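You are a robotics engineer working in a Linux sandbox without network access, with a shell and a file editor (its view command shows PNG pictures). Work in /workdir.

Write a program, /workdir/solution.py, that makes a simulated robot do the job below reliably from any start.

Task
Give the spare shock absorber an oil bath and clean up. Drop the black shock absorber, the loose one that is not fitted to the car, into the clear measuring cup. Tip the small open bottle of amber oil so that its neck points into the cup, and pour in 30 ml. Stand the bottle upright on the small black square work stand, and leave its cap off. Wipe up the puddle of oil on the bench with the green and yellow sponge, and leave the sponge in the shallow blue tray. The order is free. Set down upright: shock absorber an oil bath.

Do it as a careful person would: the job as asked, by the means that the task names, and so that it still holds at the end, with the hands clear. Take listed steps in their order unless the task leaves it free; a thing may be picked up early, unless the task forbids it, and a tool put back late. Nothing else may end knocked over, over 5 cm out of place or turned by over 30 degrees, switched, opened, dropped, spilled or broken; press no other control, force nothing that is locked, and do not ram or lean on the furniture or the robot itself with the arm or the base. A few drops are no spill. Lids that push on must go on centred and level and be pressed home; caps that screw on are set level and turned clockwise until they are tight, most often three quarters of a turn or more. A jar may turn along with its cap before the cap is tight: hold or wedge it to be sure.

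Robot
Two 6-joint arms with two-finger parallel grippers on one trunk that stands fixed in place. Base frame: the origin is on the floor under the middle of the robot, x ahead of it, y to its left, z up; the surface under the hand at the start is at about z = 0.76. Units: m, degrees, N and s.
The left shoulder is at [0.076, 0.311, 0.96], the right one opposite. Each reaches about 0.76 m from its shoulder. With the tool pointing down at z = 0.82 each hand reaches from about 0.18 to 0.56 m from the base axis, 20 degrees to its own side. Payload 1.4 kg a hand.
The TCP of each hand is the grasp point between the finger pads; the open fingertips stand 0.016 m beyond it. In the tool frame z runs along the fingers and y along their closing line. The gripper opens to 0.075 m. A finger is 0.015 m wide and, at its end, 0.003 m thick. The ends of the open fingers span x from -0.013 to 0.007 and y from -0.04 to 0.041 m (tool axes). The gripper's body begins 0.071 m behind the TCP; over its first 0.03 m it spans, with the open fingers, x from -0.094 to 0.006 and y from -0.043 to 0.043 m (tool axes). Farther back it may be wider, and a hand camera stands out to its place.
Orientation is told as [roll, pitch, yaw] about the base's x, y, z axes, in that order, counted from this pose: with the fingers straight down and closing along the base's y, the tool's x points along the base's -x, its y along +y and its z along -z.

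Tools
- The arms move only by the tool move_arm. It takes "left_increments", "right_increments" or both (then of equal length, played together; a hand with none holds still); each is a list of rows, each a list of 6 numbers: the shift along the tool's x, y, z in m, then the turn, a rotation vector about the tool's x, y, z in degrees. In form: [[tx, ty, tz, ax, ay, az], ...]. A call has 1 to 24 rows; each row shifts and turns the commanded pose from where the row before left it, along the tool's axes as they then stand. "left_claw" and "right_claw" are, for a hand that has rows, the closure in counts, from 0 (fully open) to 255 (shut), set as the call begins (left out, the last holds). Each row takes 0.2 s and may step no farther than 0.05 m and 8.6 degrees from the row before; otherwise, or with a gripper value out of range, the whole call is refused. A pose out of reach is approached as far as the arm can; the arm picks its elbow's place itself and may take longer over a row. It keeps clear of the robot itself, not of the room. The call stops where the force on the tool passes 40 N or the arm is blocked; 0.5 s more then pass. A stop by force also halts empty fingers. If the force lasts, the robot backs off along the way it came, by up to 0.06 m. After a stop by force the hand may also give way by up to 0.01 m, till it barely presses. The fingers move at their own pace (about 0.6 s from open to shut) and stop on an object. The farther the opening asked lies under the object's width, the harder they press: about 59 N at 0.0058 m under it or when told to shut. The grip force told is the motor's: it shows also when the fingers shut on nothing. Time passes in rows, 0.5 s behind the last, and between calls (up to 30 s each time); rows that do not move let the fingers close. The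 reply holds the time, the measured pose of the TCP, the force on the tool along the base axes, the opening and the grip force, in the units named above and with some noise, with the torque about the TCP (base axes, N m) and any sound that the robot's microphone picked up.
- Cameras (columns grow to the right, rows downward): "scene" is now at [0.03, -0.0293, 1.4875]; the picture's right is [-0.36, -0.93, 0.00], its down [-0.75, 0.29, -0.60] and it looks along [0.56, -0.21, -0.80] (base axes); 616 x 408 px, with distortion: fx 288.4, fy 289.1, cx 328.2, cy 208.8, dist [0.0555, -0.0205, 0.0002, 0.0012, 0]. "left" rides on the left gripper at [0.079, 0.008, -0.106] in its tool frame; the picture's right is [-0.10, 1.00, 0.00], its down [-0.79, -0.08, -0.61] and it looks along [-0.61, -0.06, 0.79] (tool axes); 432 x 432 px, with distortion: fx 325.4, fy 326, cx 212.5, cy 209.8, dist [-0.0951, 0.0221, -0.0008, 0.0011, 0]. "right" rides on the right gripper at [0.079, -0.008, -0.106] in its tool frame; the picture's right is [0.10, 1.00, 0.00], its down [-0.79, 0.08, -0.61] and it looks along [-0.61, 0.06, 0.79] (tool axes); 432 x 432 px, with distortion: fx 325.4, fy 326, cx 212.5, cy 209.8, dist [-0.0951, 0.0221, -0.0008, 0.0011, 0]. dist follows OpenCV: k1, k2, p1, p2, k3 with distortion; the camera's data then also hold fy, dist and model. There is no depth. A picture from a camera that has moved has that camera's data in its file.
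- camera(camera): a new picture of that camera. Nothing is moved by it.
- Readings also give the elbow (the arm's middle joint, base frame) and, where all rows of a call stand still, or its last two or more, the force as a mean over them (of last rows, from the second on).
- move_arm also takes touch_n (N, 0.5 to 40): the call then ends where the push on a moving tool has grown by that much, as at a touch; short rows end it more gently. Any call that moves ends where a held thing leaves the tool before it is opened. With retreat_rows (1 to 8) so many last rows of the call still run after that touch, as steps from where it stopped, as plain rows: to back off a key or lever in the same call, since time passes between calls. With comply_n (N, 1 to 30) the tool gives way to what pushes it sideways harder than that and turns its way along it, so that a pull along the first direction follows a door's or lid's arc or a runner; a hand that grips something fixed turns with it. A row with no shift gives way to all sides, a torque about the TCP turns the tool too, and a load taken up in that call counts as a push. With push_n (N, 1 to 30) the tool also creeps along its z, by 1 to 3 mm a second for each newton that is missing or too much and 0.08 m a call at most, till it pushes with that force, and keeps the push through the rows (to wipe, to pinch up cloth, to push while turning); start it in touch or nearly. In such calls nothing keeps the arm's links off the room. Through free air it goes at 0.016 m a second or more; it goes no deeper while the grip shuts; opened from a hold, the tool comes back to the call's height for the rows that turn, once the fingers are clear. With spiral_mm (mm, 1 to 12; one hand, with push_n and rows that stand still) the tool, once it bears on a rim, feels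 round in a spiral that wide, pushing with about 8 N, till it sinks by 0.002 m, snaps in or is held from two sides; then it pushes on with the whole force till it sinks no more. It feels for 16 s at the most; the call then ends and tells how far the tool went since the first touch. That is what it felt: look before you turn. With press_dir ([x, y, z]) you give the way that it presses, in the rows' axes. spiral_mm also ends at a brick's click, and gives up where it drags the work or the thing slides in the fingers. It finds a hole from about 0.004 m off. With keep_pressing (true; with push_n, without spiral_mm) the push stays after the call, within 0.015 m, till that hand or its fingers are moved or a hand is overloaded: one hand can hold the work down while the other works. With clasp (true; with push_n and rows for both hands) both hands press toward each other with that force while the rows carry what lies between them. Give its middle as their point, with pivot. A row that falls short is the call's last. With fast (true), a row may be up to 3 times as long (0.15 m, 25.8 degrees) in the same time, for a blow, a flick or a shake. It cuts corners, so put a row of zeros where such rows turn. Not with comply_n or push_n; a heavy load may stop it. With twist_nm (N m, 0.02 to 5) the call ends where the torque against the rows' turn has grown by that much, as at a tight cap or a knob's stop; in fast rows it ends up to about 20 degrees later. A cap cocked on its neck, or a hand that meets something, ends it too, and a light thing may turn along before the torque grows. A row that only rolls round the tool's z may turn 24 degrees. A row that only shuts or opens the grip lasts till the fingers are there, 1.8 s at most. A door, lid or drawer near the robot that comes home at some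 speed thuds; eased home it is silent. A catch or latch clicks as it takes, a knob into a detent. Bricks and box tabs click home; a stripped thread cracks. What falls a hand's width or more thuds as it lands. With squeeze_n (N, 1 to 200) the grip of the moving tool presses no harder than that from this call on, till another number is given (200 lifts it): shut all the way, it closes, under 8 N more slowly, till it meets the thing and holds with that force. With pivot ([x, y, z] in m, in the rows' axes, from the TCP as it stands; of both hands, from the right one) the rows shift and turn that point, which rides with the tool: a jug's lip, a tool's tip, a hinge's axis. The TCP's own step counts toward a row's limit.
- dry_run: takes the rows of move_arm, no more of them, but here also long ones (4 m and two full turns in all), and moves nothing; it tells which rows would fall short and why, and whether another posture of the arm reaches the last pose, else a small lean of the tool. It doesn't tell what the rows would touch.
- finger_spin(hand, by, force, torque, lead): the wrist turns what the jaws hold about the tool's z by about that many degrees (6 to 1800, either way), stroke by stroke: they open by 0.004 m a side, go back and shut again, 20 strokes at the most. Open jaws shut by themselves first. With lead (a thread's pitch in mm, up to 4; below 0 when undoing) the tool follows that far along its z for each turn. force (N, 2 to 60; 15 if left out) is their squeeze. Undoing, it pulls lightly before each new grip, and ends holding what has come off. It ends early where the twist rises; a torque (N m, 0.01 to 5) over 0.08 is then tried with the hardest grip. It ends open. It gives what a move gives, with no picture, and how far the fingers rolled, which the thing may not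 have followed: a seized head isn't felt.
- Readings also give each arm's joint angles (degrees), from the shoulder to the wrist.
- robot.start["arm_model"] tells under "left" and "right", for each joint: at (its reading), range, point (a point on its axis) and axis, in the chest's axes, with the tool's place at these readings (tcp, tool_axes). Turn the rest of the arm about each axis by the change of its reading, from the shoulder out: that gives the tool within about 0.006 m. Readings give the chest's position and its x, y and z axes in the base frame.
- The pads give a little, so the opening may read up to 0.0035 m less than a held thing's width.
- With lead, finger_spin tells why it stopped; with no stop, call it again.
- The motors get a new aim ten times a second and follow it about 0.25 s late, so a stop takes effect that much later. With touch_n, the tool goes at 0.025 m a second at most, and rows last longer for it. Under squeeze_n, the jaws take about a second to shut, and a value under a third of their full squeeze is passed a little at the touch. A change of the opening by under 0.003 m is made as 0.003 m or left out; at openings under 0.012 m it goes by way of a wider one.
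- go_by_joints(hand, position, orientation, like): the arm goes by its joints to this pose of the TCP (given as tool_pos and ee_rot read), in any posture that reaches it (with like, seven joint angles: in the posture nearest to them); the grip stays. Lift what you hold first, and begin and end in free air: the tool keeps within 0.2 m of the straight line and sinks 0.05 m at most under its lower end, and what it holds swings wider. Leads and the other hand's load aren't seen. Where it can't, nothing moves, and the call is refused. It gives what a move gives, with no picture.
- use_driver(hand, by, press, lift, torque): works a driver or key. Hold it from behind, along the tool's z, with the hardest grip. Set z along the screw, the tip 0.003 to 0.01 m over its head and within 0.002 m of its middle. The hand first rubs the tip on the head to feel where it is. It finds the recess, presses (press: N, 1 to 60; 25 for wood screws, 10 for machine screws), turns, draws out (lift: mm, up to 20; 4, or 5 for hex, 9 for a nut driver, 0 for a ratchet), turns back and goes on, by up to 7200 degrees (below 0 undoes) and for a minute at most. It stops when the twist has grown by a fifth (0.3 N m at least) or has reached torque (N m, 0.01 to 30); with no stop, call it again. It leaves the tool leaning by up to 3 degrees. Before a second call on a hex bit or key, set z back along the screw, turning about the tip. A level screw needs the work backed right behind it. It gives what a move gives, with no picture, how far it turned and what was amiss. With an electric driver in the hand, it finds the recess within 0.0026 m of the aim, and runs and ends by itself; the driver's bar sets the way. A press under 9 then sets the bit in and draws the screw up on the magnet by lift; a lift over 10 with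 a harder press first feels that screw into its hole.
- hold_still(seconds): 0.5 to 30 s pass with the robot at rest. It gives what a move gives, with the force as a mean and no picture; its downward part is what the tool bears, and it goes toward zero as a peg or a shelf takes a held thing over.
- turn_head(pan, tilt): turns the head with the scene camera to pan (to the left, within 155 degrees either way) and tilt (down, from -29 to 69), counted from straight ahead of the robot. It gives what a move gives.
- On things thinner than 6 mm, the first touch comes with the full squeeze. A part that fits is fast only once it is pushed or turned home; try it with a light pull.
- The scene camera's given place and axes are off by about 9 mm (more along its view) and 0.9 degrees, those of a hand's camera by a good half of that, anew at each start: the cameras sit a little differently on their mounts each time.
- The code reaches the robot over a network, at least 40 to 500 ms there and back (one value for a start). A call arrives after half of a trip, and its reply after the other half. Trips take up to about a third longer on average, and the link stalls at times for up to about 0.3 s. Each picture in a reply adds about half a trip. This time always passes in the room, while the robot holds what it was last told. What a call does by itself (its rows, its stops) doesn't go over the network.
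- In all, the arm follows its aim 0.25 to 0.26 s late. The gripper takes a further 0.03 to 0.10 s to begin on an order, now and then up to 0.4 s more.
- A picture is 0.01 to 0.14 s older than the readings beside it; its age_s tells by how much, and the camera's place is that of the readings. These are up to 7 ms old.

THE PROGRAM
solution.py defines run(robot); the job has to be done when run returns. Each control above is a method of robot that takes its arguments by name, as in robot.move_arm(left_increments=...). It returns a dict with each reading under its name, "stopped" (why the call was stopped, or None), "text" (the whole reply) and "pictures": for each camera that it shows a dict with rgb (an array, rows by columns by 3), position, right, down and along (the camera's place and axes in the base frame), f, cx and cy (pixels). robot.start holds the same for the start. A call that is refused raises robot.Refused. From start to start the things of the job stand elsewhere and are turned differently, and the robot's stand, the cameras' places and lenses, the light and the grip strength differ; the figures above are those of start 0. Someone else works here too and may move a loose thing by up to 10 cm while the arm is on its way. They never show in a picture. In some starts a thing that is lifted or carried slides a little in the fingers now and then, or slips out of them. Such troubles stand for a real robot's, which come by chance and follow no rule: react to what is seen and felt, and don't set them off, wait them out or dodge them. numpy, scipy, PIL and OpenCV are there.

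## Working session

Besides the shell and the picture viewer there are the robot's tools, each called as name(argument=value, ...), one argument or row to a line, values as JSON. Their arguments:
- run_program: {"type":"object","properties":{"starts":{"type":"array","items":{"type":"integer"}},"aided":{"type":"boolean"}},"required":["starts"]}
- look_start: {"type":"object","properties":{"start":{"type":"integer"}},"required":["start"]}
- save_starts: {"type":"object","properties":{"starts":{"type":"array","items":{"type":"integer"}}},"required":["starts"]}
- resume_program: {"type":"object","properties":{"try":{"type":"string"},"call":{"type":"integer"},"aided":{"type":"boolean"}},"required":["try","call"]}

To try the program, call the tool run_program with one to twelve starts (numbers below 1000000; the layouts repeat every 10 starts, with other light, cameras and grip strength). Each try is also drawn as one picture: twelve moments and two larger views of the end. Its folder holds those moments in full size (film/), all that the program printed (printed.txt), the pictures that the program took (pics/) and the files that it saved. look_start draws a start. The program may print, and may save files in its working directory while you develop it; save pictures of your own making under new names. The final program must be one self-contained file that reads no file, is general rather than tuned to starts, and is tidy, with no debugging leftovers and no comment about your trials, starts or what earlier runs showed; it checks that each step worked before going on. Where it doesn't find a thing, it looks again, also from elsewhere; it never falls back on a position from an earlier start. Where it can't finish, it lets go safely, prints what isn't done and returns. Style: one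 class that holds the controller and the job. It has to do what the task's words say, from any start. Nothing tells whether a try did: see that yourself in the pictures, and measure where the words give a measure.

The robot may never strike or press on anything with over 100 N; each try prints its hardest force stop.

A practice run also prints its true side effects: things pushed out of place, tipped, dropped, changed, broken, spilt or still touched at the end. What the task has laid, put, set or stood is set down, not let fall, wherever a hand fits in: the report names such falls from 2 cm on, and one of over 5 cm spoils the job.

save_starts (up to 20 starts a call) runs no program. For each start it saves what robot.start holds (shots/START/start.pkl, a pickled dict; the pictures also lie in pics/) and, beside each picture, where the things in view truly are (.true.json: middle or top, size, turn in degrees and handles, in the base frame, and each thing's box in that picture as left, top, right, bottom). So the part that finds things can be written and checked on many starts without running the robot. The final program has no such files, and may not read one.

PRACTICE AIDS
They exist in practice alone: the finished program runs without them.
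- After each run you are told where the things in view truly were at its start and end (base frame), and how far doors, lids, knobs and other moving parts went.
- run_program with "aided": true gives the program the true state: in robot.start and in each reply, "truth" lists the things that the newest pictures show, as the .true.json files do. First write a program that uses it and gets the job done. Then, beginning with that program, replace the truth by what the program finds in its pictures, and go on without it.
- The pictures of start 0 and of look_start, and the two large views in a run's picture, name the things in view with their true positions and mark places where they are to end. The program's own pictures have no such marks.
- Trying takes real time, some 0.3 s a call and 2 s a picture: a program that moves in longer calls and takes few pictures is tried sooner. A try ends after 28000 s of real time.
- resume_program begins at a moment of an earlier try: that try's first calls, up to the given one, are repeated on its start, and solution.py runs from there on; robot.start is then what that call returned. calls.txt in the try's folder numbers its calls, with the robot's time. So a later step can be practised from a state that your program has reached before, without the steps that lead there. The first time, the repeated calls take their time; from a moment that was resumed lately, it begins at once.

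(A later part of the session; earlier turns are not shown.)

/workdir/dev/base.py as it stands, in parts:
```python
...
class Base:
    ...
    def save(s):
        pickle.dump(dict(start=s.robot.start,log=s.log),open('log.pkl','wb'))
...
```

```bash
cd /workdir; cat runs/030_start171/out.txt | cut -c1-220 | head -150
```

```text
== regroup 0.0
#0 scene t=5.6
  search tray (0.96, array([ 0.576, -0.104])) (0.2, array([ 0.8284, -0.5148]))
     tray ok q0.99 s0.14 u0.14 e(-15 -3 0) y-0
  search sponge (0.96, array([ 0.424 , -0.0722])) (0.35, array([ 0.7231, -0.0815]))
     sponge ok q0.96 s0.27 u0.27 e(-15 -3 0)
  search stand (0.76, array([0.6437, 0.1469])) (0.32, array([0.8496, 0.0666]))
     stand ok q0.82 s0.06 u0.06 e(-20 -2 0)
  search shock (0.79, array([0.5314, 0.2705])) (0.06, array([0.6715, 0.0138]))
     shock ok q0.90 s0.07 u0.07 e(-13 2 0) y-8
  search bottle (0.97, array([0.5963, 0.0079])) (0.46, array([0.7607, 0.2424]))
     bottle ok q0.91 s0.06 u0.06 e(-17 0 0)
  search cup (0.98, array([0.428 , 0.1871])) (0.52, array([0.8128, 0.0276]))
     cup ok q0.99 s0.04 u0.04 e(-14 -0 0)
  patch 284 [0.4733 0.0899 0.76  ] 0.0
== calibrate 5.6
#1 left t=11.3
     left ok q0.86 s2.92 u2.94 
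     stand ok q0.68 s3.33 u5.62 e(-17 -6 0)
     shock ok q0.86 s0.07 u0.72 e(-11 -3 0) y-10
     bottle ok q0.79 s1.03 u2.70 e(-18 -1 0)
     cup ok q0.89 s0.36 u2.08 e(-13 -1 0)
#2 left t=15.1
     left ok q0.88 s0.09 u0.09 
     tray ok q0.89 s0.32 u2.28 e(-14 -4 0) y-1
     sponge ok q0.98 s0.41 u2.03 e(-14 -1 0)
     stand NO q0.60 s0.12 e(-17 -2 0)
     bottle ok q0.76 s0.27 u1.23 e(-15 -0 0)
#3 left t=17.8
     left ok q0.88 s0.05 u0.05 
     stand ok q0.65 s0.08 u0.35 e(-16 -2 0)
     shock ok q0.86 s0.01 u0.58 e(-14 -2 0) y-9
     cup ok q0.68 s0.04 u0.25 e(-14 -1 0)
#4 right t=25.1
     right ok q0.87 s4.37 u4.32 
     tray ok q0.97 s2.69 u3.19 e(-9 2 0) y1
     sponge ok q0.99 s1.84 u1.92 e(-9 1 0)
     stand ok q0.87 s1.78 u3.56 e(-12 6 0)
     shock ok q0.83 s0.04 u0.44 e(-12 5 0) y-8
     bottle ok q0.83 s0.13 u1.11 e(-8 7 0)
#5 right t=28.9
     right ok q0.78 s0.16 u0.16 
     tray ok q0.96 s0.48 u1.63 e(-5 8 0) y1
     sponge ok q0.92 s1.04 u2.15 e(-4 5 0)
     stand ok q0.85 s0.10 u1.09 e(-11 8 0)
     bottle ok q0.93 s0.08 u0.15 e(-6 9 0)
  patch 281 [0.4801 0.0965 0.76  ] 0.0
== wipe 28.9
#6 right t=31.7
     right ok q0.72 s0.08 u0.08 
     sponge ok q0.99 s0.64 u2.18 e(-4 5 0)
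     tray ok q0.90 s0.27 u0.55 e(-4 9 0) y1
#7 right t=34.1
     right ok q0.82 s0.12 u0.12 
     sponge ok q0.99 s0.83 u3.17 e(-4 4 0)
  grasping sponge e(-4 4 0) [0.434, -0.069, 0.776] None tool [ 0.4246 -0.0678  0.7887] open 0.0749 [-2.3, -1.9, 1.6]
#8 right t=39.4
     sponge ok q0.71 s1.71 u29.14 e(0 9 -4)
  stroke 30.0 1.0 -0.01 0.065 0.02 0.0249 0.0291 8.6973
#9 right t=52.8
     sponge ok q0.60 s0.02 u0.39 e(-2 10 -2)
     cup ok q0.81 s0.21 u2.44 e(-10 5 0)
== regroup 52.8
#10 scene t=59.5
     tray ok q0.99 s0.02 u0.19 e(-5 10 0) y1
     stand ok q0.80 s0.00 u0.05 e(-11 8 0)
     shock ok q0.90 s0.02 u0.18 e(-11 7 0) y-8
     bottle ok q0.94 s0.01 u0.03 e(-7 10 0)
     cup ok q0.99 s0.01 u0.09 e(-10 5 0)
  streaks 0
== stow_sponge 59.5
#11 right t=64.7
     sponge ok q0.67 s0.55 u10.52 e(-2 8 -4)
     tray ok q0.97 s0.70 u2.80 e(-4 9 0) y1
     bottle ok q0.82 s0.46 u0.37 e(-6 9 0)
#12 right t=67.9
     sponge ok q0.55 s0.12 u3.98 e(-0 7 -3)
     tray ok q0.77 s1.29 u6.21 e(-3 9 0) y1
  releasing sponge e(-4 10 -6) [0.594, -0.098, 0.789] None tool [ 0.5789 -0.0823  0.8036] open 0.0386 [-6.1, -3.0, 0.8]
#13 right t=81.2
     sponge ok q0.98 s1.12 u3.56 e(-1 9 -3)
     tray ok q0.64 s0.15 u0.31 e(-2 9 0) y2
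  lying [-0.0058 -0.0005  0.0089] [ 2.3217 11.8359]
== regroup 81.2
#14 scene t=88.7
     stand ok q0.80 s0.00 u0.04 e(-10 9 0)
     shock ok q0.91 s0.02 u0.10 e(-9 8 0) y-7
     bottle ok q0.95 s0.00 u0.02 e(-5 10 0)
     cup ok q0.99 s0.01 u0.05 e(-9 6 0)
== seat_sponge 88.7
#15 right t=93.0
     sponge ok q0.98 s0.02 u0.07 e(-2 11 -3)
     tray ok q0.65 s0.33 u0.42 e(-1 11 0) y2
  lying [-0.0042  0.0009  0.0098] [ 2.1158 10.7434]
#16 right t=106.5
     sponge ok q0.99 s0.02 u0.02 e(-0 10 -1)
     tray ok q0.73 s0.02 u0.31 e(1 10 0) y1
  lying [ 0.0001 -0.0008  0.0031] [-0.1032  0.471 ]
== regroup 106.5
#17 scene t=113.6
     stand ok q0.81 s0.00 u0.02 e(-10 9 0)
     shock ok q0.90 s0.01 u0.06 e(-9 8 0) y-7
     bottle ok q0.95 s0.01 u0.01 e(-5 10 0)
     cup ok q0.99 s0.01 u0.03 e(-9 6 0)
== pour 113.6
#18 left t=118.4
     left ok q0.76 s0.02 u0.02 
     bottle ok q0.73 s0.89 u1.74 e(-5 10 0)
#19 left t=121.9
     left ok q0.83 s0.12 u0.12 
     bottle ok q0.90 s0.09 u0.22 e(-5 10 0)
#20 left t=124.1
     left ok q0.78 s0.08 u0.08 
     bottle ok q0.88 s0.13 u1.76 e(-5 11 0)
  grasping bottle e(-5 11 0) [0.62, 0.008, 0.814] 0 tool [0.6133 0.0184 0.8136] open 0.0749 [-1.4, 1.5, 1.4]
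#21 left t=132.3
     bottle ok q0.88 s0.01 u0.29 e(-4 10 2) t1/1
  pour plan 60.0 15.0 [0.1207 0.062  0.0474 0.03   0.0194 0.0233] 100.0 0.38 16.0 0.1181 0.0456 27.4884
#22 right t=142.4
     right ok q0.74 s0.02 u0.02 
     cup ok q0.81 s0.25 u1.20 e(-9 7 0)
#23 right t=146.2
     cup ok q0.85 s0.09 u1.19 e(-9 7 0)
#24 left t=146.2
     bottle ok q0.91 s0.05 u0.32 e(-9 8 -0) t64/64
     stand ok q0.77 s0.14 u0.17 e(-10 10 0)
#25 right t=148.5
     cup ok q0.82 s0.01 u0.19 e(-9 7 0)
  pulse 69.184 74.184 0 0.0 0.0
#26 left t=148.5
     bottle ok q0.84 s0.04 u0.05 e(-9 6 1) t59/60
     stand ok q0.71 s0.07 u1.30 e(-10 10 0)
#27 right t=150.9
     cup ok q0.83 s0.01 u0.02 e(-9 7 0)
  pulse 74.184 79.184 0 0.0 0.0
#28 left t=150.9
     bottle ok q0.90 s0.02 u0.07 e(-9 6 0) t63/64
     stand ok q0.68 s0.01 u0.67 e(-10 10 0)
#29 right t=153.5
     cup ok q0.70 s0.12 u0.42 e(-9 6 0)
  level 0.0024 [-0.2733 -0.7984]
  pulse 78.8067 83.8067 0 1.3778 1.3778
#30 left t=153.5
     bottle ok q0.83 s0.02 u0.04 e(-9 7 -0) t68/69
#31 right t=156.1
     cup ok q0.63 s0.09 u0.13 e(-9 6 0)
  level 0.012 [-0.3724 -0.4369]
  pulse 83.0904 91.0904 0 13.2647 14.6425
#32 left t=156.1
     bottle ok q0.80 s0.03 u0.06 e(-10 5 0) t73/74
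```

```bash
cd /workdir; cat runs/030_start171/out.txt | cut -c1-220 | sed -n 150,260p; cat src/45_dose.py
```

```text
     bottle ok q0.80 s0.03 u0.06 e(-10 5 0) t73/74
#33 right t=158.6
     cup ok q0.62 s0.03 u0.05 e(-10 6 0)
  level 0.0174 [-0.3653 -0.4181]
  pulse 86.335 92.3074 0 8.1115 22.754
#34 left t=158.6
     bottle ok q0.81 s0.02 u0.02 e(-9 6 -1) t76/77
#35 right t=160.8
     cup ok q0.51 s0.11 u0.21 e(-10 6 0)
  level 0.024 [-0.0977 -1.6474]
  pulse 89.6036 92.4215 0 10.532 33.286
== stand_bottle 169.6
#36 left t=173.5
     bottle ok q0.73 s0.08 u0.68 e(-5 8 0) t30/32
     stand ok q0.72 s0.71 u0.71 e(-10 10 0)
#37 left t=179.5
     bottle ok q0.79 s0.11 u2.34 e(-6 15 2) t2/2
  releasing bottle e(-8 13 -1) t0/1 [0.668, 0.145, 0.864] 1 tool [0.6586 0.1581 0.8619] open 0.0433 [-0.2, 0.4, 1.7]
#38 left t=189.0
     left ok q0.81 s0.06 u0.06 
     bottle ok q0.88 s0.80 u0.83 e(-8 13 0)
== regroup 189.0
#39 scene t=196.3
     shock ok q0.90 s0.01 u0.04 e(-10 8 0) y-7
     cup ok q0.97 s0.02 u0.05 e(-10 6 0)
== bathe_shock 196.3
#40 left t=200.0
     left ok q0.85 s0.04 u0.04 
     shock ok q0.71 s0.08 u1.93 e(-11 9 0) y-7
#41 left t=203.4
     left ok q0.90 s0.02 u0.02 
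     shock ok q0.67 s0.15 u2.85 e(-12 9 0) y-7
  grasping shock e(-12 9 0) y-7 [0.545, 0.268, 0.768] 0 tool [0.5461 0.2841 0.7758] open 0.0402 [0.1, 0.2, -0.7]
#42 left t=213.2
     shock ok q0.68 s0.17 u1.72 e(-12 9 -0)
  rest [0.516 0.298 0.76 ] 105.0 1.3361
  releasing shock e(-16 9 -3) [0.531, 0.289, 0.769] 2 tool [0.5113 0.3138 0.7748] open 0.0152 [1.3, 0.4, 3.4]
#43 left t=228.8
     left ok q0.93 s0.01 u0.01 
     shock ok q0.73 s0.06 u0.48 e(-18 12 0) y-7
#44 left t=232.2
     left ok q0.88 s0.03 u0.03 
     shock ok q0.67 s0.02 u3.35 e(-17 11 0) y-7
  grasping shock e(-17 11 0) y-7 [0.531, 0.289, 0.768] 0 tool [0.5079 0.3234 0.7775] open 0.0394 [0.0, 0.5, 1.1]
#45 left t=238.7
     shock ok q0.57 s0.21 u1.89 e(-17 10 0)
#46 left t=244.3
     shock ok q0.62 s0.11 u0.43 e(-10 4 1)
     cup ok q0.91 s0.67 u1.76 e(-11 6 0)
#47 left t=249.3
     shock ok q0.46 s1.60 u23.57 e(-10 10 -1)
     cup ok q0.72 s0.10 u0.72 e(-11 6 0)
#48 left t=251.8
     cup ok q0.76 s1.69 u2.22 e(-11 6 0)
  releasing shock e(-10 9 -0) [0.45, 0.183, 0.794] 81 tool [0.4329 0.1939 0.821 ] open 0.0152 [-1.2, -0.2, 2.8]
#49 left t=263.5
     left ok q0.91 s0.03 u0.03 
  bathed 0.179
== regroup 263.5
#50 scene t=269.8
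== put_back left 269.8
== park left 269.8
== put_back right 269.8
== park right 269.8
end 269.8 [ 1.1562  0.4504  0.0957  3.8596  0.9042 -4.3567] [ 0.508  -0.0632  0.6187 -0.0781  1.6686 -0.2353]
    # ---------------------------------------------------------------- dosing

    def oil_in_cup(self, shot):
        """Millilitres in the cup, from the height of the column that is both darker and yellower than the glass."""
        def column(depth, *materials):
            points = rings([(CUP_FLOOR, CUP_BORE), (CUP_FLOOR + depth, CUP_BORE + CUP_FLARE * depth)])
            return self.outline(shot, "cup", parts=[(material, points, (-1, 1)) for material in materials])[0]

        self.hide(shot, "cup", [])
        depths = np.arange(0.0005, 0.045, 0.002)
        fits = [(*self.slide(shot, column(depth, "bath", "dim"), 5), depth) for depth in depths]
        offset, _, depth = max(fits, key=lambda fit: fit[1])
        if self.slide(shot, column(depth, "bath"), 5)[1] < 0.35:
            return 0.0
        for reach in (3, 2, 2):
            material, points, pixels, normals = column(depth, "unblue")[0]
            _, edges, _, weights, _ = self.edges(shot, [(material, points, pixels + offset, normals)], reach)
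            raised = points + 0.001 * Z * (points[:, 2:] - CUP_FLOOR) / depth
            slope = np.c_[normals, ((self.pixels(shot, "cup", raised) - pixels) * normals).sum(1)]
            misses = ((edges - pixels - offset) * normals).sum(1)
            trust = np.sqrt(weights / (1 + (2 * misses / reach) ** 2))
            change = np.linalg.lstsq(slope * trust[:, None], misses * trust, rcond=1e-3)[0]
            offset, depth = offset + change[:2], max(depth + 0.001 * change[2], 0.0002)
        self.note("level", depth, offset)
        depth = max(depth - HALO, 0)
        top = CUP_BORE + CUP_FLARE * depth
        return 1e6 * np.pi * depth * (CUP_BORE ** 2 + CUP_BORE * top + top ** 2) / 3

    def tilt(self):
        return np.degrees(np.arccos(self.pose("bottle")[2, 2]))

    def tip(self, aim, *tilts):
        """Take the bottle's mouth over the cup through these tilts at a brisk, even pace."""
        rows = [self.tilt()]
        for tilt in tilts:
            rows.extend(np.linspace(rows[-1], tilt, 2 + int(abs(tilt - rows[-1]) / 7))[1:])
        self.drive("left", self.inverse("left", self.pouring(*aim, np.array(rows[1:]))[0]), rest=0)

    def gauge(self):
        """Measure the oil in the cup anew and tell how much has been added."""
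        shot = self.shoot("right")
        found = self.see(shot, "cup", stray=0.005, least=0.3)
        before, measured = self.poured, self.oil_in_cup(shot)
        if measured < before - 3 or not (found or measured):
            raise RuntimeError("the cup cannot be read")
        self.poured = measured
        return measured - before

    def dose(self, aim):
        """Pour in short tips. Each ends by itself and is sized by what the one before gave.

        If the bottle seems to have turned in the fingers, or a tip seems to have given much less than
        it should, the next one errs on the shallow side.
        """
        brink, most = FIRST, 5
        self.gauge()
        for _ in range(50):
            missing = DOSE - self.poured
            if missing < 1.0:
                return
            believed = self.tilt()
            self.look("left")
            brink -= max(believed - self.tilt(), 0)
            past = np.clip(0.7 * missing / TIP_YIELD, 0.9, most)
            dwell = int(np.clip(2 * (brink - DEEPEST + 4), 0, 12))
            peak = min(brink + past, DEEPEST)
            self.tip(aim, peak, *[peak] * (1 + dwell), min(brink, DEEPEST) - 10)
            gained = self.gauge()
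            doubtful = self.poured - gained > 2 and gained < TIP_YIELD * past / 2
            most = 2 if doubtful else 8 if gained > 0.5 else 5
            self.note("pulse", brink, peak, dwell, gained, self.poured)
            brink = peak - gained / TIP_YIELD + gained / DRAIN_YIELD + (dwell > 0 and gained < 0.5) * (brink - peak + 2)
        raise RuntimeError("no more oil comes")
```

```bash
cd /workdir; cat src/50_job.py
```

```text
    # ---------------------------------------------------------------- looking

    def look(self, camera, needed=None):
        """Take a picture with a hand's camera and fit all that it shows.

        A needed thing has to be there, unless the head camera has twice found it in place since.
        """
        shot, load = self.shoot(camera), self.load(camera)
        if load:
            self.jostle(load, 0.1)
        self.see(shot, load or camera, stray=0.01 if load else 0)
        if needed and not (self.see(shot, needed, leeway=0.02) or self.see(shot, needed, 0.005, 0.3, leeway=0)):
            self.misses[needed] += 1
            if self.misses[needed] < 3:
                raise RuntimeError(f"the {needed} is not where it was expected")
        for name in self.standing([needed, *self.support, *self.support.values()]):
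            if self.steepness(shot, name) > 25:
                self.see(shot, name, 0.005, least=0.65, leeway=0)
        return shot

    def on_bench(self, shot, material):
        """A map of how much the bench looks like a material; it is blank where a thing hides the bench."""
        self.hide(shot, None, self.anchor)
        return self.sample(self.masked(shot, material), self.pixels(shot, None, BENCH_MAP))

    def find_puddle(self, shot):
        """Note the largest patch of oil that lies on bare bench."""
        oil, bare = self.on_bench(shot, "oil"), self.on_bench(shot, "bench")
        near = self.puddle is None or length(BENCH_MAP - self.puddle.mean(0)) < 0.08
        labels, count = ndimage.label(ndimage.binary_opening((oil > 0.5) & near, np.ones((3, 3))))
        for patch in sorted((labels == label + 1 for label in range(count)), key=np.sum, reverse=True):
            around = np.abs(ndimage.distance_transform_edt(~patch) - 5) < 2
            self.note("patch", patch.sum(), BENCH_MAP[patch].mean(0), (bare[around] < 0.5).mean())
            if (bare[around] < 0.5).mean() < 0.25:
                self.puddle = BENCH_MAP[patch]
                return

    def check_wipe(self, shot):
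        """Streaks that a wipe has left become the puddle to be wiped next."""
        oil = np.maximum(self.on_bench(shot, "oil"), self.on_bench(shot, "streak"))
        spots = BENCH_MAP[(oil > 0.5) & ndimage.minimum_filter(np.isfinite(oil), 5)]
        streaks = spots[cdist(spots, self.puddle).min(1) < 0.012]
        self.note("streaks", len(streaks))
        if len(streaks) > 3:
            self.puddle = streaks
            self.done.discard("wipe")

    def find(self, shot, name, within):
        """Tell whether a picture from above shows a thing: where it was, or else somewhere on the bench."""
        plain = name in self.anchor and self.support.get(name) != "cup"
        return plain and self.see(shot, name, 0.01, least=0.55, leeway=0.01) or self.search(shot, name, within)

    def survey(self):
        """Clear the head camera's view and find all that is still needed, from elsewhere if need be."""
        for side in ("right", "left"):
            self.park(side)
        wanted = {name for step in STEPS if step not in self.done for name in STEPS[step][0]}
        missing = [name for name in SHAPES if name in wanted and name not in self.holder]
        for camera, aim, within in (("scene", (0, 55), .14), ("scene", (15, 48), .25), ("scene", (-15, 60), 1),
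                                    ("left", (.52, .15), 1), ("right", (.52, -.10), 1)):
            if camera == "scene":
                self.reading = self.robot.turn_head(pan=aim[0], tilt=aim[1])
            elif self.load(camera):
                continue
            else:
                self.travel(camera, self.viewpoint(camera, np.r_[aim, BENCH], 0.22))
            shot = self.shoot(camera)
            missing = [name for name in missing if not self.find(shot, name, within)]
            if "wipe" not in self.done:
                self.find_puddle(shot)
            elif self.support.get("sponge") != "tray":
                self.check_wipe(shot)
            if camera in SIDES:
                self.park(camera)
            if not missing and self.puddle is not None:
                return
        self.misses.update(dict.fromkeys(missing, 0))

    def calibrate(self):
        """Look at the things from several sides with each hand, which shows up the arms' errors."""
        for side, names in (("left", ("cup", "stand", "bottle")), ("right", ("tray", "sponge"))):
            middle = np.mean([self.spot(name) for name in names], 0)
            for swing in (35, -35):
                self.travel(side, self.viewpoint(side, middle, 0.2, swing))
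                self.look(side)
            if side == "left":
                self.hover_over("cup")
                self.look(side)
                self.park(side)
        self.find_puddle(self.shots["scene"])

    def hover_over(self, name, swing=0.0):
        side = ARM.get(name, "left")
        self.travel(side, self.viewpoint(side, self.spot(name) + Z * FOOTPRINTS[name][3] / 2, 0.13, swing))

    # ---------------------------------------------------------------- handling

    def set_free(self, name):
        """Believe that a thing which has left the fingers rests on what lies below it."""
        pose, below, height = self.pose(name), None, BENCH
        for support, top in (("stand", STAND_TOP), ("tray", TRAY_FLOOR)):
            if support in self.anchor and (np.abs(place(np.linalg.inv(self.pose(support)) @ pose)[:2])
                                           < FOOTPRINTS[support][:2]).all():
                below, height = support, BENCH + top
        self.assume(name, shift(np.r_[place(pose)[:2], height]) @ about(Z, heading(pose[:3, 0])), below, 0.2)

    def fetch(self, name):
        """Take a thing unless it is held already, looking at it anew on the way there."""
        side = ARM[name]
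        if self.load(side) == name:
            return
        self.put_back(side)
        if name == "bottle":
            self.hover_over(name)
            self.look(side, name)
        wide, asked, squeeze = GRIPS[name][2:]
        way = {"bottle": self.plan_bottle, "shock": self.plan_shock, "sponge": self.plan_sponge}[name]()
        self.travel(side, self.pose(name) @ way[0])
        for stage in way[1:]:
            self.look(side, name)
            if self.opening(side) > wide + 0.005:
                self.grip(side, wide)
            self.move(side, self.pose(name) @ stage, 0.3)
        self.settle(side, self.pose(name) @ way[-1])
        self.note("grasping", name)
        self.jostle(name, 0.15)
        self.grip(side, asked, squeeze)
        if not self.holds(side, name):
            raise RuntimeError(f"the fingers missed the {name}")
        tool, pose = self.tool(side), self.pose(name)
        pose = pose @ about(Z, heading(tool[:3, 1]) - heading(pose[:3, 1]))
        pose = pose @ along(Y, place(np.linalg.inv(pose) @ tool @ along(Z, 0.015))[1])
        self.assume(name, pose, side, 0.15)
        self.origin[name] = pose
        self.move(side, self.eased(side, along(Z, 0.04) @ tool), 0.3)
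        self.look(side)

    def release(self, side, opening=OPEN):
        self.note("releasing", self.load(side))
        self.set_free(self.load(side))
        self.grip(side, opening)

    def set_down(self, side, goal):
        """Lower what the hand holds until it stands at the tool's goal, let go and back off."""
        self.move(side, along(Z, 0.010) @ goal, 0.25)
        self.settle(side, along(Z, 0.010) @ goal)
        self.move(side, along(Z, -0.003) @ goal, 0.12)
        self.release(side)
        self.move(side, self.eased(side, goal @ along(Z, -0.06)), 0.4)

    def put_back(self, side):
        """Return what a hand holds, if anything, to the place it was taken from."""
        name = self.load(side)
        if name:
            goal = self.origin[name] @ self.grasp_of(name)
            self.travel(side, self.eased(side, along(Z, 0.03) @ goal))
            self.set_down(side, goal)

    def carry(self, name, target, options, height):
        """Bring a thing above its target, looking at that on the way; returns the cheapest option."""
        side = ARM[name]
        self.fetch(name)
        poses, cost = options(self.grasp_of(name))
        goal = poses[self.cheapest(cost, f"reach the {target}")].reshape(-1, 4, 4)[0]
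        self.travel(side, self.vantage(side, target, goal))
        self.look(side, target)
        poses, cost = options(self.grasp_of(name))
        choice = self.cheapest(cost, f"reach the {target}")
        hover = along(Z, height) @ poses[choice].reshape(-1, 4, 4)[0]
        self.travel(side, hover)
        self.settle(side, hover, 0.003)
        self.look(side)
        return options(self.grasp_of(name))[0][choice]

    # ---------------------------------------------------------------- the job

    def wipe(self):
        if self.puddle is None:
            raise RuntimeError("the puddle has not been found")
        self.fetch("sponge")
        stroke = self.plan_stroke(self.puddle)
        self.travel("right", along(Z, 0.02) @ stroke[0])
        pressed = along(Z, -0.004) @ stroke
        self.follow("right", np.r_[along(Z, [0.006]) @ stroke[0], pressed[1:]], 0.25)
        self.move("right", pressed[1], 0.3)
        self.move("right", pressed[-1], 0.3)
        self.rise("right", 0.04)
        self.look("right")

    def look_at_tray(self):
        """Tell how the sponge lies in the tray: how far off its middle, how much turned, how high its upper end."""
        self.jostle("tray", 0.2)
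        self.jostle("sponge", 0.5)
        shot = self.shoot("right")
        if not self.see(shot, "sponge"):
            raise RuntimeError("the sponge is not to be seen at the tray")
        self.see(shot, "tray", stray=0.005, least=0.35)
        lying = np.linalg.inv(self.pose("tray")) @ self.pose("sponge")
        self.note("lying", place(lying), np.degrees(lying[1:3, 0]))
        return np.abs(place(lying)), np.degrees(np.arcsin(abs(lying[1, 0]))), lying[2, 3] + 0.045 * abs(lying[2, 0])

    def stow_sponge(self):
        for pose in self.carry("sponge", "tray", self.tray_options, 0.0)[1:]:
            self.move("right", pose, 0.2)
        self.release("right")
        self.rise("right", 0.025)
        self.move("right", self.eased("right", self.tool("right") @ along(Z, -0.08)), 0.4)
        offset, turned, _ = self.look_at_tray()
        if self.support.get("sponge") != "tray" or offset[0] > 0.015 or offset[1] > 0.007 or turned > 8:
            raise RuntimeError("the sponge lies askew on the tray")

    def seat_sponge(self):
        """The sponge is a tight fit, so that one end stays on the rim until it is pressed in."""
        if self.support.get("sponge") != "tray":
            raise RuntimeError("the sponge is not at the tray")
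        self.hover_over("sponge")
        self.look_at_tray()
        touching, sunk = self.plan_press()
        self.grip("right", PRESS_OPENING)
        self.travel("right", touching)
        self.press("right", sunk, 11)
        self.hover_over("sponge")
        self.grip("right", OPEN)
        self.assume("sponge", self.pose("tray") @ along(Z, TRAY_FLOOR), "tray")
        if self.look_at_tray()[2] > 0.65 * TRAY_RIM:
            raise RuntimeError("the sponge still rests on the rim")

    def pour(self):
        self.fetch("bottle")
        azimuth, spin, watch = self.plan_pour()
        self.travel("left", self.pouring(azimuth, spin, np.array(READY))[0])
        self.travel("right", watch)
        self.look("right", "cup")
        try:
            self.follow("left", self.pouring(azimuth, spin, np.linspace(READY, FIRST - 5, 8))[0], 0.4)
            self.dose((azimuth, spin))
        finally:
            if self.load("left"):
                self.follow("left", self.pouring(azimuth, spin, np.linspace(self.tilt(), READY, 12))[0], 0.5)
        self.park("right")

    def stand_bottle(self):
        self.set_down("left", self.carry("bottle", "stand", self.stand_options, 0.025))
        self.look("left", "bottle")
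        if self.support.get("bottle") != "stand":
            raise RuntimeError("the bottle is beside the work stand")

    def fetch_shock(self):
        """Where the shock cannot be taken with slanted fingers, it is first laid down where it can."""
        self.fetch("shock")
        grasp = self.grasp_of("shock")
        if np.degrees(np.arcsin(grasp[0, 2])) > SLANT + 11:
            rests, cost = self.rest_options(grasp)
            self.note("rest", place(rests[cost.argmin()]), heading(rests[cost.argmin(), :3, 0]), cost.min())
            if cost.min(initial=NEVER) < NEVER:
                self.origin["shock"] = rests[cost.argmin()]
                self.put_back("left")
                self.fetch("shock")

    def stand_shock(self):
        """Its ends are round, so the shock is stood close to the cup's wall and leans on that."""
        entry, goal = self.carry("shock", "cup", self.bath_options, 0.043)
        believed = self.spot("cup")
        self.move("left", entry, 0.2)
        self.see(self.shoot("left"), "cup", 0.005, 0.3, leeway=0.01)
        goal = shift(self.spot("cup") - believed) @ goal
        self.settle("left", along(Z, 0.010) @ goal)
        self.move("left", along(Z, -0.001) @ goal, 0.12)
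        self.release("left", self.opening("left") + 0.008)
        self.assume("shock", self.pose("cup"), "cup", 0)
        self.move("left", goal @ along(Z, -0.05), 0.2)
        self.grip("left", OPEN)

    def bathe_shock(self):
        if self.support.get("shock") != "cup":
            self.fetch_shock()
            self.stand_shock()
        for swing in (0, 40, -40):
            self.hover_over("cup", swing)
            shot = self.look("left")
            inside = np.zeros(shot["gripper"].shape, np.uint8)
            self.fill(inside, self.pixels(shot, "cup", rings([(CUP_FLOOR, CUP_BORE), (0.04, CUP_BORE)])))
            self.note("bathed", self.material(shot, "black")[inside > 0].mean())
            if self.material(shot, "black")[inside > 0].mean() > 0.03:
                return
        raise RuntimeError("the shock absorber is not to be seen in the cup")

    def regroup(self):
        """Open the empty hands, take the arms out of the way and look at the bench again."""
        for side in SIDES:
            if not self.load(side) and self.opening(side) < OPEN - 0.003:
                self.grip(side, OPEN)
            if not self.load(side) and place(self.tool(side))[2] < 0.92:
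                self.rise(side, 0.06)
        self.survey()

    def attempt(self, action, *arguments):
        try:
            action(*arguments)
            return True
        except Exception as trouble:
            print(f"{action.__name__}: {trouble}")
            return False

    def run(self):
        """Work through the steps and try again where one fails.

        After every other failure the hands put back what they hold and the other half of the job goes first.
        """
        self.attempt(self.regroup)
        if not self.attempt(self.calibrate):
            self.attempt(self.regroup)
        tries = {step: count for step, (_, count, _) in STEPS.items()}
        order = list(STEPS)
        while step := next((step for step in order if step not in self.done and tries[step]), None):
            tries[step] -= 1
            if self.attempt(getattr(self, step)):
                self.done.add(step)
            elif tries[step] % 2 == 0:
                order = order[3:] + order[:3]
                for side in SIDES:
                    self.attempt(self.put_back, side)
            if step not in self.done or "bottle" not in self.holder:
                self.attempt(self.regroup)
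        for side in SIDES:
            self.attempt(self.put_back, side)
            self.attempt(self.park, side)
        print(f"The cup was last measured at {self.poured:.1f} ml of oil.")
        for step, (_, _, amiss) in STEPS.items():
            if step not in self.done:
                print(f"Not done: {amiss}.")
```

```bash
cd /workdir; ls runs/030_start171 runs/030_start171/pics | head -90; cat src/00_head.py; grep -n "ml\b\|millil\|oil" runs/030_start171/printed.txt | head
```

```text
runs/030_start171:
calls.txt
film
film.png
log.pkl
out.txt
pics
printed.txt
solution.py

runs/030_start171/pics:
000_left.json
000_left.png
000_right.json
000_right.png
000_scene.json
000_scene.png
005_scene.json
005_scene.png
008_left.json
008_left.png
010_left.json
010_left.png
013_left.json
013_left.png
017_right.json
017_right.png
019_right.json
019_right.png
022_right.json
022_right.png
024_right.json
024_right.png
029_right.json
029_right.png
037_right.json
037_right.png
041_scene.json
041_scene.png
044_right.json
044_right.png
047_right.json
047_right.png
056_right.json
056_right.png
061_scene.json
061_scene.png
063_right.json
063_right.png
073_right.json
073_right.png
078_scene.json
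078_scene.png
080_left.json
080_left.png
083_left.json
083_left.png
085_left.json
085_left.png
092_left.json
092_left.png
096_right.json
096_right.png
099_right.json
099_right.png
100_left.json
100_left.png
102_right.json
102_right.png
103_left.json
103_left.png
105_right.json
105_right.png
106_left.json
106_left.png
108_right.json
108_right.png
109_left.json
109_left.png
112_right.json
112_right.png
113_left.json
113_left.png
115_right.json
115_right.png
116_left.json
116_left.png
118_right.json
118_right.png
123_left.json
"""Oil bath for a shock absorber: pour the oil, stand the bottle away, put the shock in, wipe up.

Poses are 4x4 matrices in the base frame, lengths are metres and angles degrees. One Kalman filter
holds the errors of the arms and cameras together with the poses of the things; it is fed by
fitting the things' outlines to edges in the pictures.
"""
import re

import cv2
import numpy as np
from scipy import ndimage
from scipy.spatial.distance import cdist
from scipy.spatial.transform import Rotation

X, Y, Z = np.eye(3)
BENCH = 0.76
OPEN = 0.075
SIDES = ("left", "right")


def turn(vector):
    """Pose(s) turned by a rotation vector."""
    vector = np.asarray(vector, float)
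    pose = np.tile(np.eye(4), vector.shape[:-1] + (1, 1))
    matrices = Rotation.from_rotvec(vector.reshape(-1, 3), degrees=True).as_matrix()
    pose[..., :3, :3] = matrices.reshape(vector.shape + (3,))
    return pose


def about(axis, angle):
    return turn(np.multiply.outer(angle, axis))


def shift(vector):
    vector = np.asarray(vector, float)
    pose = np.tile(np.eye(4), vector.shape[:-1] + (1, 1))
    pose[..., :3, 3] = vector
    return pose


def along(axis, length):
    return shift(np.multiply.outer(length, axis))


def nudge(six):
    """Pose(s) from a shift and a rotation vector."""
    return shift(six[..., :3]) @ turn(six[..., 3:])


def place(pose):
    return pose[..., :3, 3]


def rotvec(pose):
    return Rotation.from_matrix(pose[..., :3, :3]).as_rotvec(degrees=True)


def heading(vector):
    return np.degrees(np.arctan2(vector[..., 1], vector[..., 0]))


def length(vector):
    return np.linalg.norm(vector, axis=-1)


def apply(pose, points):
    return points @ np.swapaxes(pose[..., :3, :3], -1, -2) + pose[..., None, :3, 3]


def hand(yaw, lean=0.0, side=0.0):
    """Tool attitude: fingers down, tipped forward by lean and sideways by side, facing yaw."""
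    return about(Z, yaw) @ about(X, side) @ about(Y, 180.0 - np.asarray(lean))


def grid(*axes):
    """Every combination of the given values, one flat array for each argument."""
    return [a.ravel().astype(float) for a in np.meshgrid(*axes, indexing="ij")]


def rings(profile, count=32):
    """Points of a body of revolution about z, from (height, radius) pairs."""
    angle = np.linspace(0, 2 * np.pi, count, endpoint=False)
    return np.array([(r * np.cos(a), r * np.sin(a), z) for z, r in profile for a in angle])


def pillow(wide, profile):
    """Points of the sponge between the fingers, where its ends bulge, from (height, inset) pairs."""
    across = np.sin(np.radians(np.linspace(-90, 90, 15)))
    return np.array([(end * (.048 - .003 * v ** 2 - .008 * v ** 18 - inset), v * (wide / 2 - inset), z)
                     for z, inset in profile for end in (-1, 1) for v in across])


def slab(long, wide, corner, profile):
    """Points of a box with rounded corners, from (height, inset) pairs."""
    angle = np.radians(np.linspace(0, 90, 5))
    return np.array([(i * (long / 2 - corner + (corner - inset) * np.cos(a)),
                      j * (wide / 2 - corner + (corner - inset) * np.sin(a)), z)
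                     for z, inset in profile for i in (-1, 1) for j in (-1, 1) for a in angle])


1:The cup was last measured at 33.3 ml of oil.
```

```bash
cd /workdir
python3 - <<'E'
from PIL import Image
import glob
fs=['108_right','112_right','115_right','118_right']
ims=[Image.open(f'runs/030_start171/pics/{f}.png').convert('RGB') for f in fs]
W=Image.new('RGB',(432*4,432))
for i,im in enumerate(ims): W.paste(im,(432*i,0))
W.save('tmp/a.png')
E
cat src/05_models.py
```

```text
def ramp(value, zero, one):
    return np.clip((value - zero) / (one - zero), 0, 1)


# The things, each in a frame that lies in the middle of its foot.
CUP_HEIGHT, CUP_RIM, CUP_FOOT = 0.060, 0.0285, 0.0205
CUP_FLOOR, CUP_BORE, CUP_FLARE = 0.003, 0.0203, 0.114
MOUTH = 0.108
STAND_TOP = 0.050
TRAY_RIM, TRAY_FLOOR = 0.020, 0.003
BOTTLE = rings([(0, .022), (.023, .022), (.046, .022), (.058, .022), (.069, .022), (.077, .0175),
                (.085, .013), (.092, .0115), (.100, .0085), (MOUTH, .0085)], 10)
SHOCK_AXIS = along(Z, 0.008) @ about(Y, 90.0)

# Outlines: convex parts as (material, points, the span of heights whose outline can be trusted).
SHAPES = {
    "tray": [("blue", slab(.100, .075, .010, [(0, .002), (.003, 0), (.019, 0), (.020, .001)]), (-1, 1))],
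    "sponge": [("green", slab(.090, .060, .008, [(.025, 0), (.030, 0), (.032, .002)]), (-1, 1)),
               ("sponge", slab(.090, .060, .008, [(0, .002), (.002, 0), (.030, 0)]), (-1, .022))],
    "stand": [("dark", slab(.100, .080, .008, [(.043, 0), (.048, 0), (.050, .002)]), (-1, 1)),
              ("dark", slab(.108, .086, .008, [(0, 0), (.006, 0)]), (-1, 1))],
    "shock": [("deep", apply(SHOCK_AXIS, rings([(-.022, .005), (-.018, .0078), (.018, .0078),
                                                (.022, .005)], 16)), (-1, 1)),
              ("deep", apply(SHOCK_AXIS, rings([(-.0305, .001), (-.028, .003), (.028, .003),
                                                (.0305, .001)], 12)), (-1, 1))],
    "bottle": [("amber", rings([(.0013, .0203), (.004, .0209), (.030, .0209)]), (-1, .014)),
               ("collar", rings([(.0893, .0112), (.0903, .0121), (.0913, .0112)]), (-1, 1))],
    "cup": [("glass", rings([(0, CUP_FOOT), (CUP_HEIGHT, CUP_RIM)]), (-1, 1))],
}
# The sponge looks otherwise in the fingers and in the tray, and so do tall things from high above.
SQUEEZED = [("green", pillow(.060, [(.025, 0), (.030, 0), (.032, .002)]), (-1, 1)),
            ("sponge", pillow(.064, [(0, .002), (.002, 0), (.030, 0)]), (-1, .022))]
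SOAKED = [("green", slab(.094, .065, .008, [(.025, 0), (.031, 0), (.033, .002)]), (-1, 1))]
FROM_ABOVE = {
    "bottle": [("shade", rings([(0, .021), (.002, .022), (.069, .022), (.092, .0115)]), (-1, .085))],
    "stand": [("dark", slab(.100, .080, .008, [(0, -.003), (.006, -.003), (.048, 0), (.050, .002)]), (-1, 1))],
}
CLOUDS = {name: np.concatenate([part[1] for part in parts]) for name, parts in SHAPES.items()} | {"bottle": BOTTLE}
# What tells a thing from others of its outline: a material, and the points where it shows.
SIGNS = {"tray": ("blue", rings([(.004, .025)], 12)), "sponge": ("green", rings([(.032, .02)], 12)),
         "stand": ("dark", rings([(.050, .03)], 12)), "cup": ("haze", rings([(.045, .015)], 12)),
         "shock": ("spring", np.outer(np.linspace(-.012, .012, 8), X) + .010 * Z),
         "bottle": ("golden", rings([(.004, .010), (.004, .017), (.065, .012)], 12))}
# Room taken on the bench: half length, half width, rounding around these, height.
FOOTPRINTS = {"tray": (.045, .033, .005, TRAY_RIM), "sponge": (.040, .025, .005, .032),
              "stand": (.047, .037, .005, STAND_TOP), "shock": (.023, 0, .008, .016),
              "bottle": (0, 0, .022, MOUTH), "cup": (0, 0, CUP_RIM, CUP_HEIGHT)}
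ROUND = ("bottle", "cup")
ARM = {"bottle": "left", "shock": "left", "sponge": "right"}
# Least and greatest opening of a good hold, opening on the way there, opening asked, squeeze in N.
GRIPS = {"bottle": (.034, .048, OPEN, 0, 25), "shock": (.006, .021, .040, 0, 20),
         "sponge": (.020, .050, OPEN, .040, 200)}
PRESS_OPENING = 0.034
# The lean of the fingers on the lying shock that lets the hand stand it on the floor of the cup.
SLANT = -30.0

# The steps in their order: the things that each needs, its tries, and what is amiss while it is not done.
STEPS = {"wipe": (("sponge",), 6, "the puddle is not wiped up"),
         "stow_sponge": (("sponge", "tray"), 6, "the sponge is not in the tray"),
         "seat_sponge": ((), 3, "the sponge does not lie flat in the tray"),
         "pour": (("bottle", "cup"), 6, "the cup does not hold 30 ml of oil"),
         "stand_bottle": (("bottle", "stand"), 6, "the bottle is not on the work stand"),
         "bathe_shock": (("shock", "cup"), 6, "the shock absorber is not in the cup")}

# The part of the bench that is searched for oil, and the sponge's sole.
BENCH_MAP = np.stack(np.meshgrid(np.arange(.30, .78, .003), np.arange(-.35, .40, .003), [BENCH]), -1)[:, :, 0]
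SOLE = np.stack(grid(np.linspace(-.046, .046, 7), [-.031, 0, .031], [0]), -1)

DOSE = 30.0
# Blur makes the column of oil look this much taller than the scale on the cup tells.
HALO = 0.0013
# Tilts of the bottle: on its way to the cup, where the first tip starts from, and the most it is given.
READY, FIRST, DEEPEST = 35.0, 70.0, 110.0
# Millilitres for each degree past the brink of pouring: in one short tip, and when left to drain.
TIP_YIELD, DRAIN_YIELD = 1.8, 4.5

# The cost of a pose that cannot be used.
NEVER = 1000.0

# The gripper in the tool frame; a finger's y counts outward from its pad.
FINGERTIP = np.array([(.005, 0, .016), (.005, .002, .016), (-.005, 0, .016), (.006, 0, 0), (.006, .0055, 0),
                      (-.020, 0, 0)])
FINGER_SHANK = np.array([(.006, .005, 0), (.006, .022, -.050), (.006, 0, -.050), (-.020, 0, 0),
                         (-.050, 0, -.035), (.006, 0, 0)])
FINGER_BALLS = np.array([(.004, .0015, .014, .002), (-.004, .0015, .014, .002), (.002, .004, -.005, .004),
                         (-.020, .004, -.005, .004), (0, .007, -.025, .007), (-.020, .007, -.025, .007),
                         (-.037, .007, -.027, .007), (-.004, .010, -.050, .011), (-.030, .010, -.050, .011),
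                         (-.060, .010, -.050, .011), (-.084, .010, -.062, .011)])
BODY_BALLS = np.array([(x, y, -.086, .017) for x in (-.079, -.044, -.009) for y in (-.028, 0, .028)]
                      + [(-.044, 0, -.125, .035), (-.044, 0, -.166, .040), (.079, 0, -.113, .024),
                         (.040, 0, -.113, .008)])

# Joints: azimuth, shoulder, elbow, wrist pitch, wrist yaw, roll.
UPPER_ARM, FOREARM, WRIST_LINK, SHOULDER_OFFSET, LIMB_RADIUS = 0.264, 0.2522, 0.074, 0.020, 0.06
TRUNK_FRONT, TRUNK_TOP = 0.17, 0.93
WRIST = np.array([-0.044, 0.0, -0.1664])
JOINT_LOW = np.array([-120, -88, 17, -74, -88, -118])
JOINT_HIGH = np.array([120, 118, 161, 101, 88, 118])
ELBOW_RESERVE = np.array([0, 0, 4, 0, 0, 0])
# For each joint: its lag by friction and by weight, its give for each N m, and how its error varies with posture.
FRICTION = np.array([0.2, 0.7, 0.4, 0.25, 0.28, 0.33])
SAG = np.array([0.0, 0.05, -0.25, 0.15, 0.0, 0.0])
BOTTLE_SAG = np.array([0.0, -0.3, -0.2, -0.2, 0.0, 0.0])
SOFTNESS = np.array([0.4, 0.4, 0.37, 1.1, 1.1, 1.1])
DRIFT = np.array([0.15, 0.2, 0.2, 0.3, 0.3, 0.3])
```

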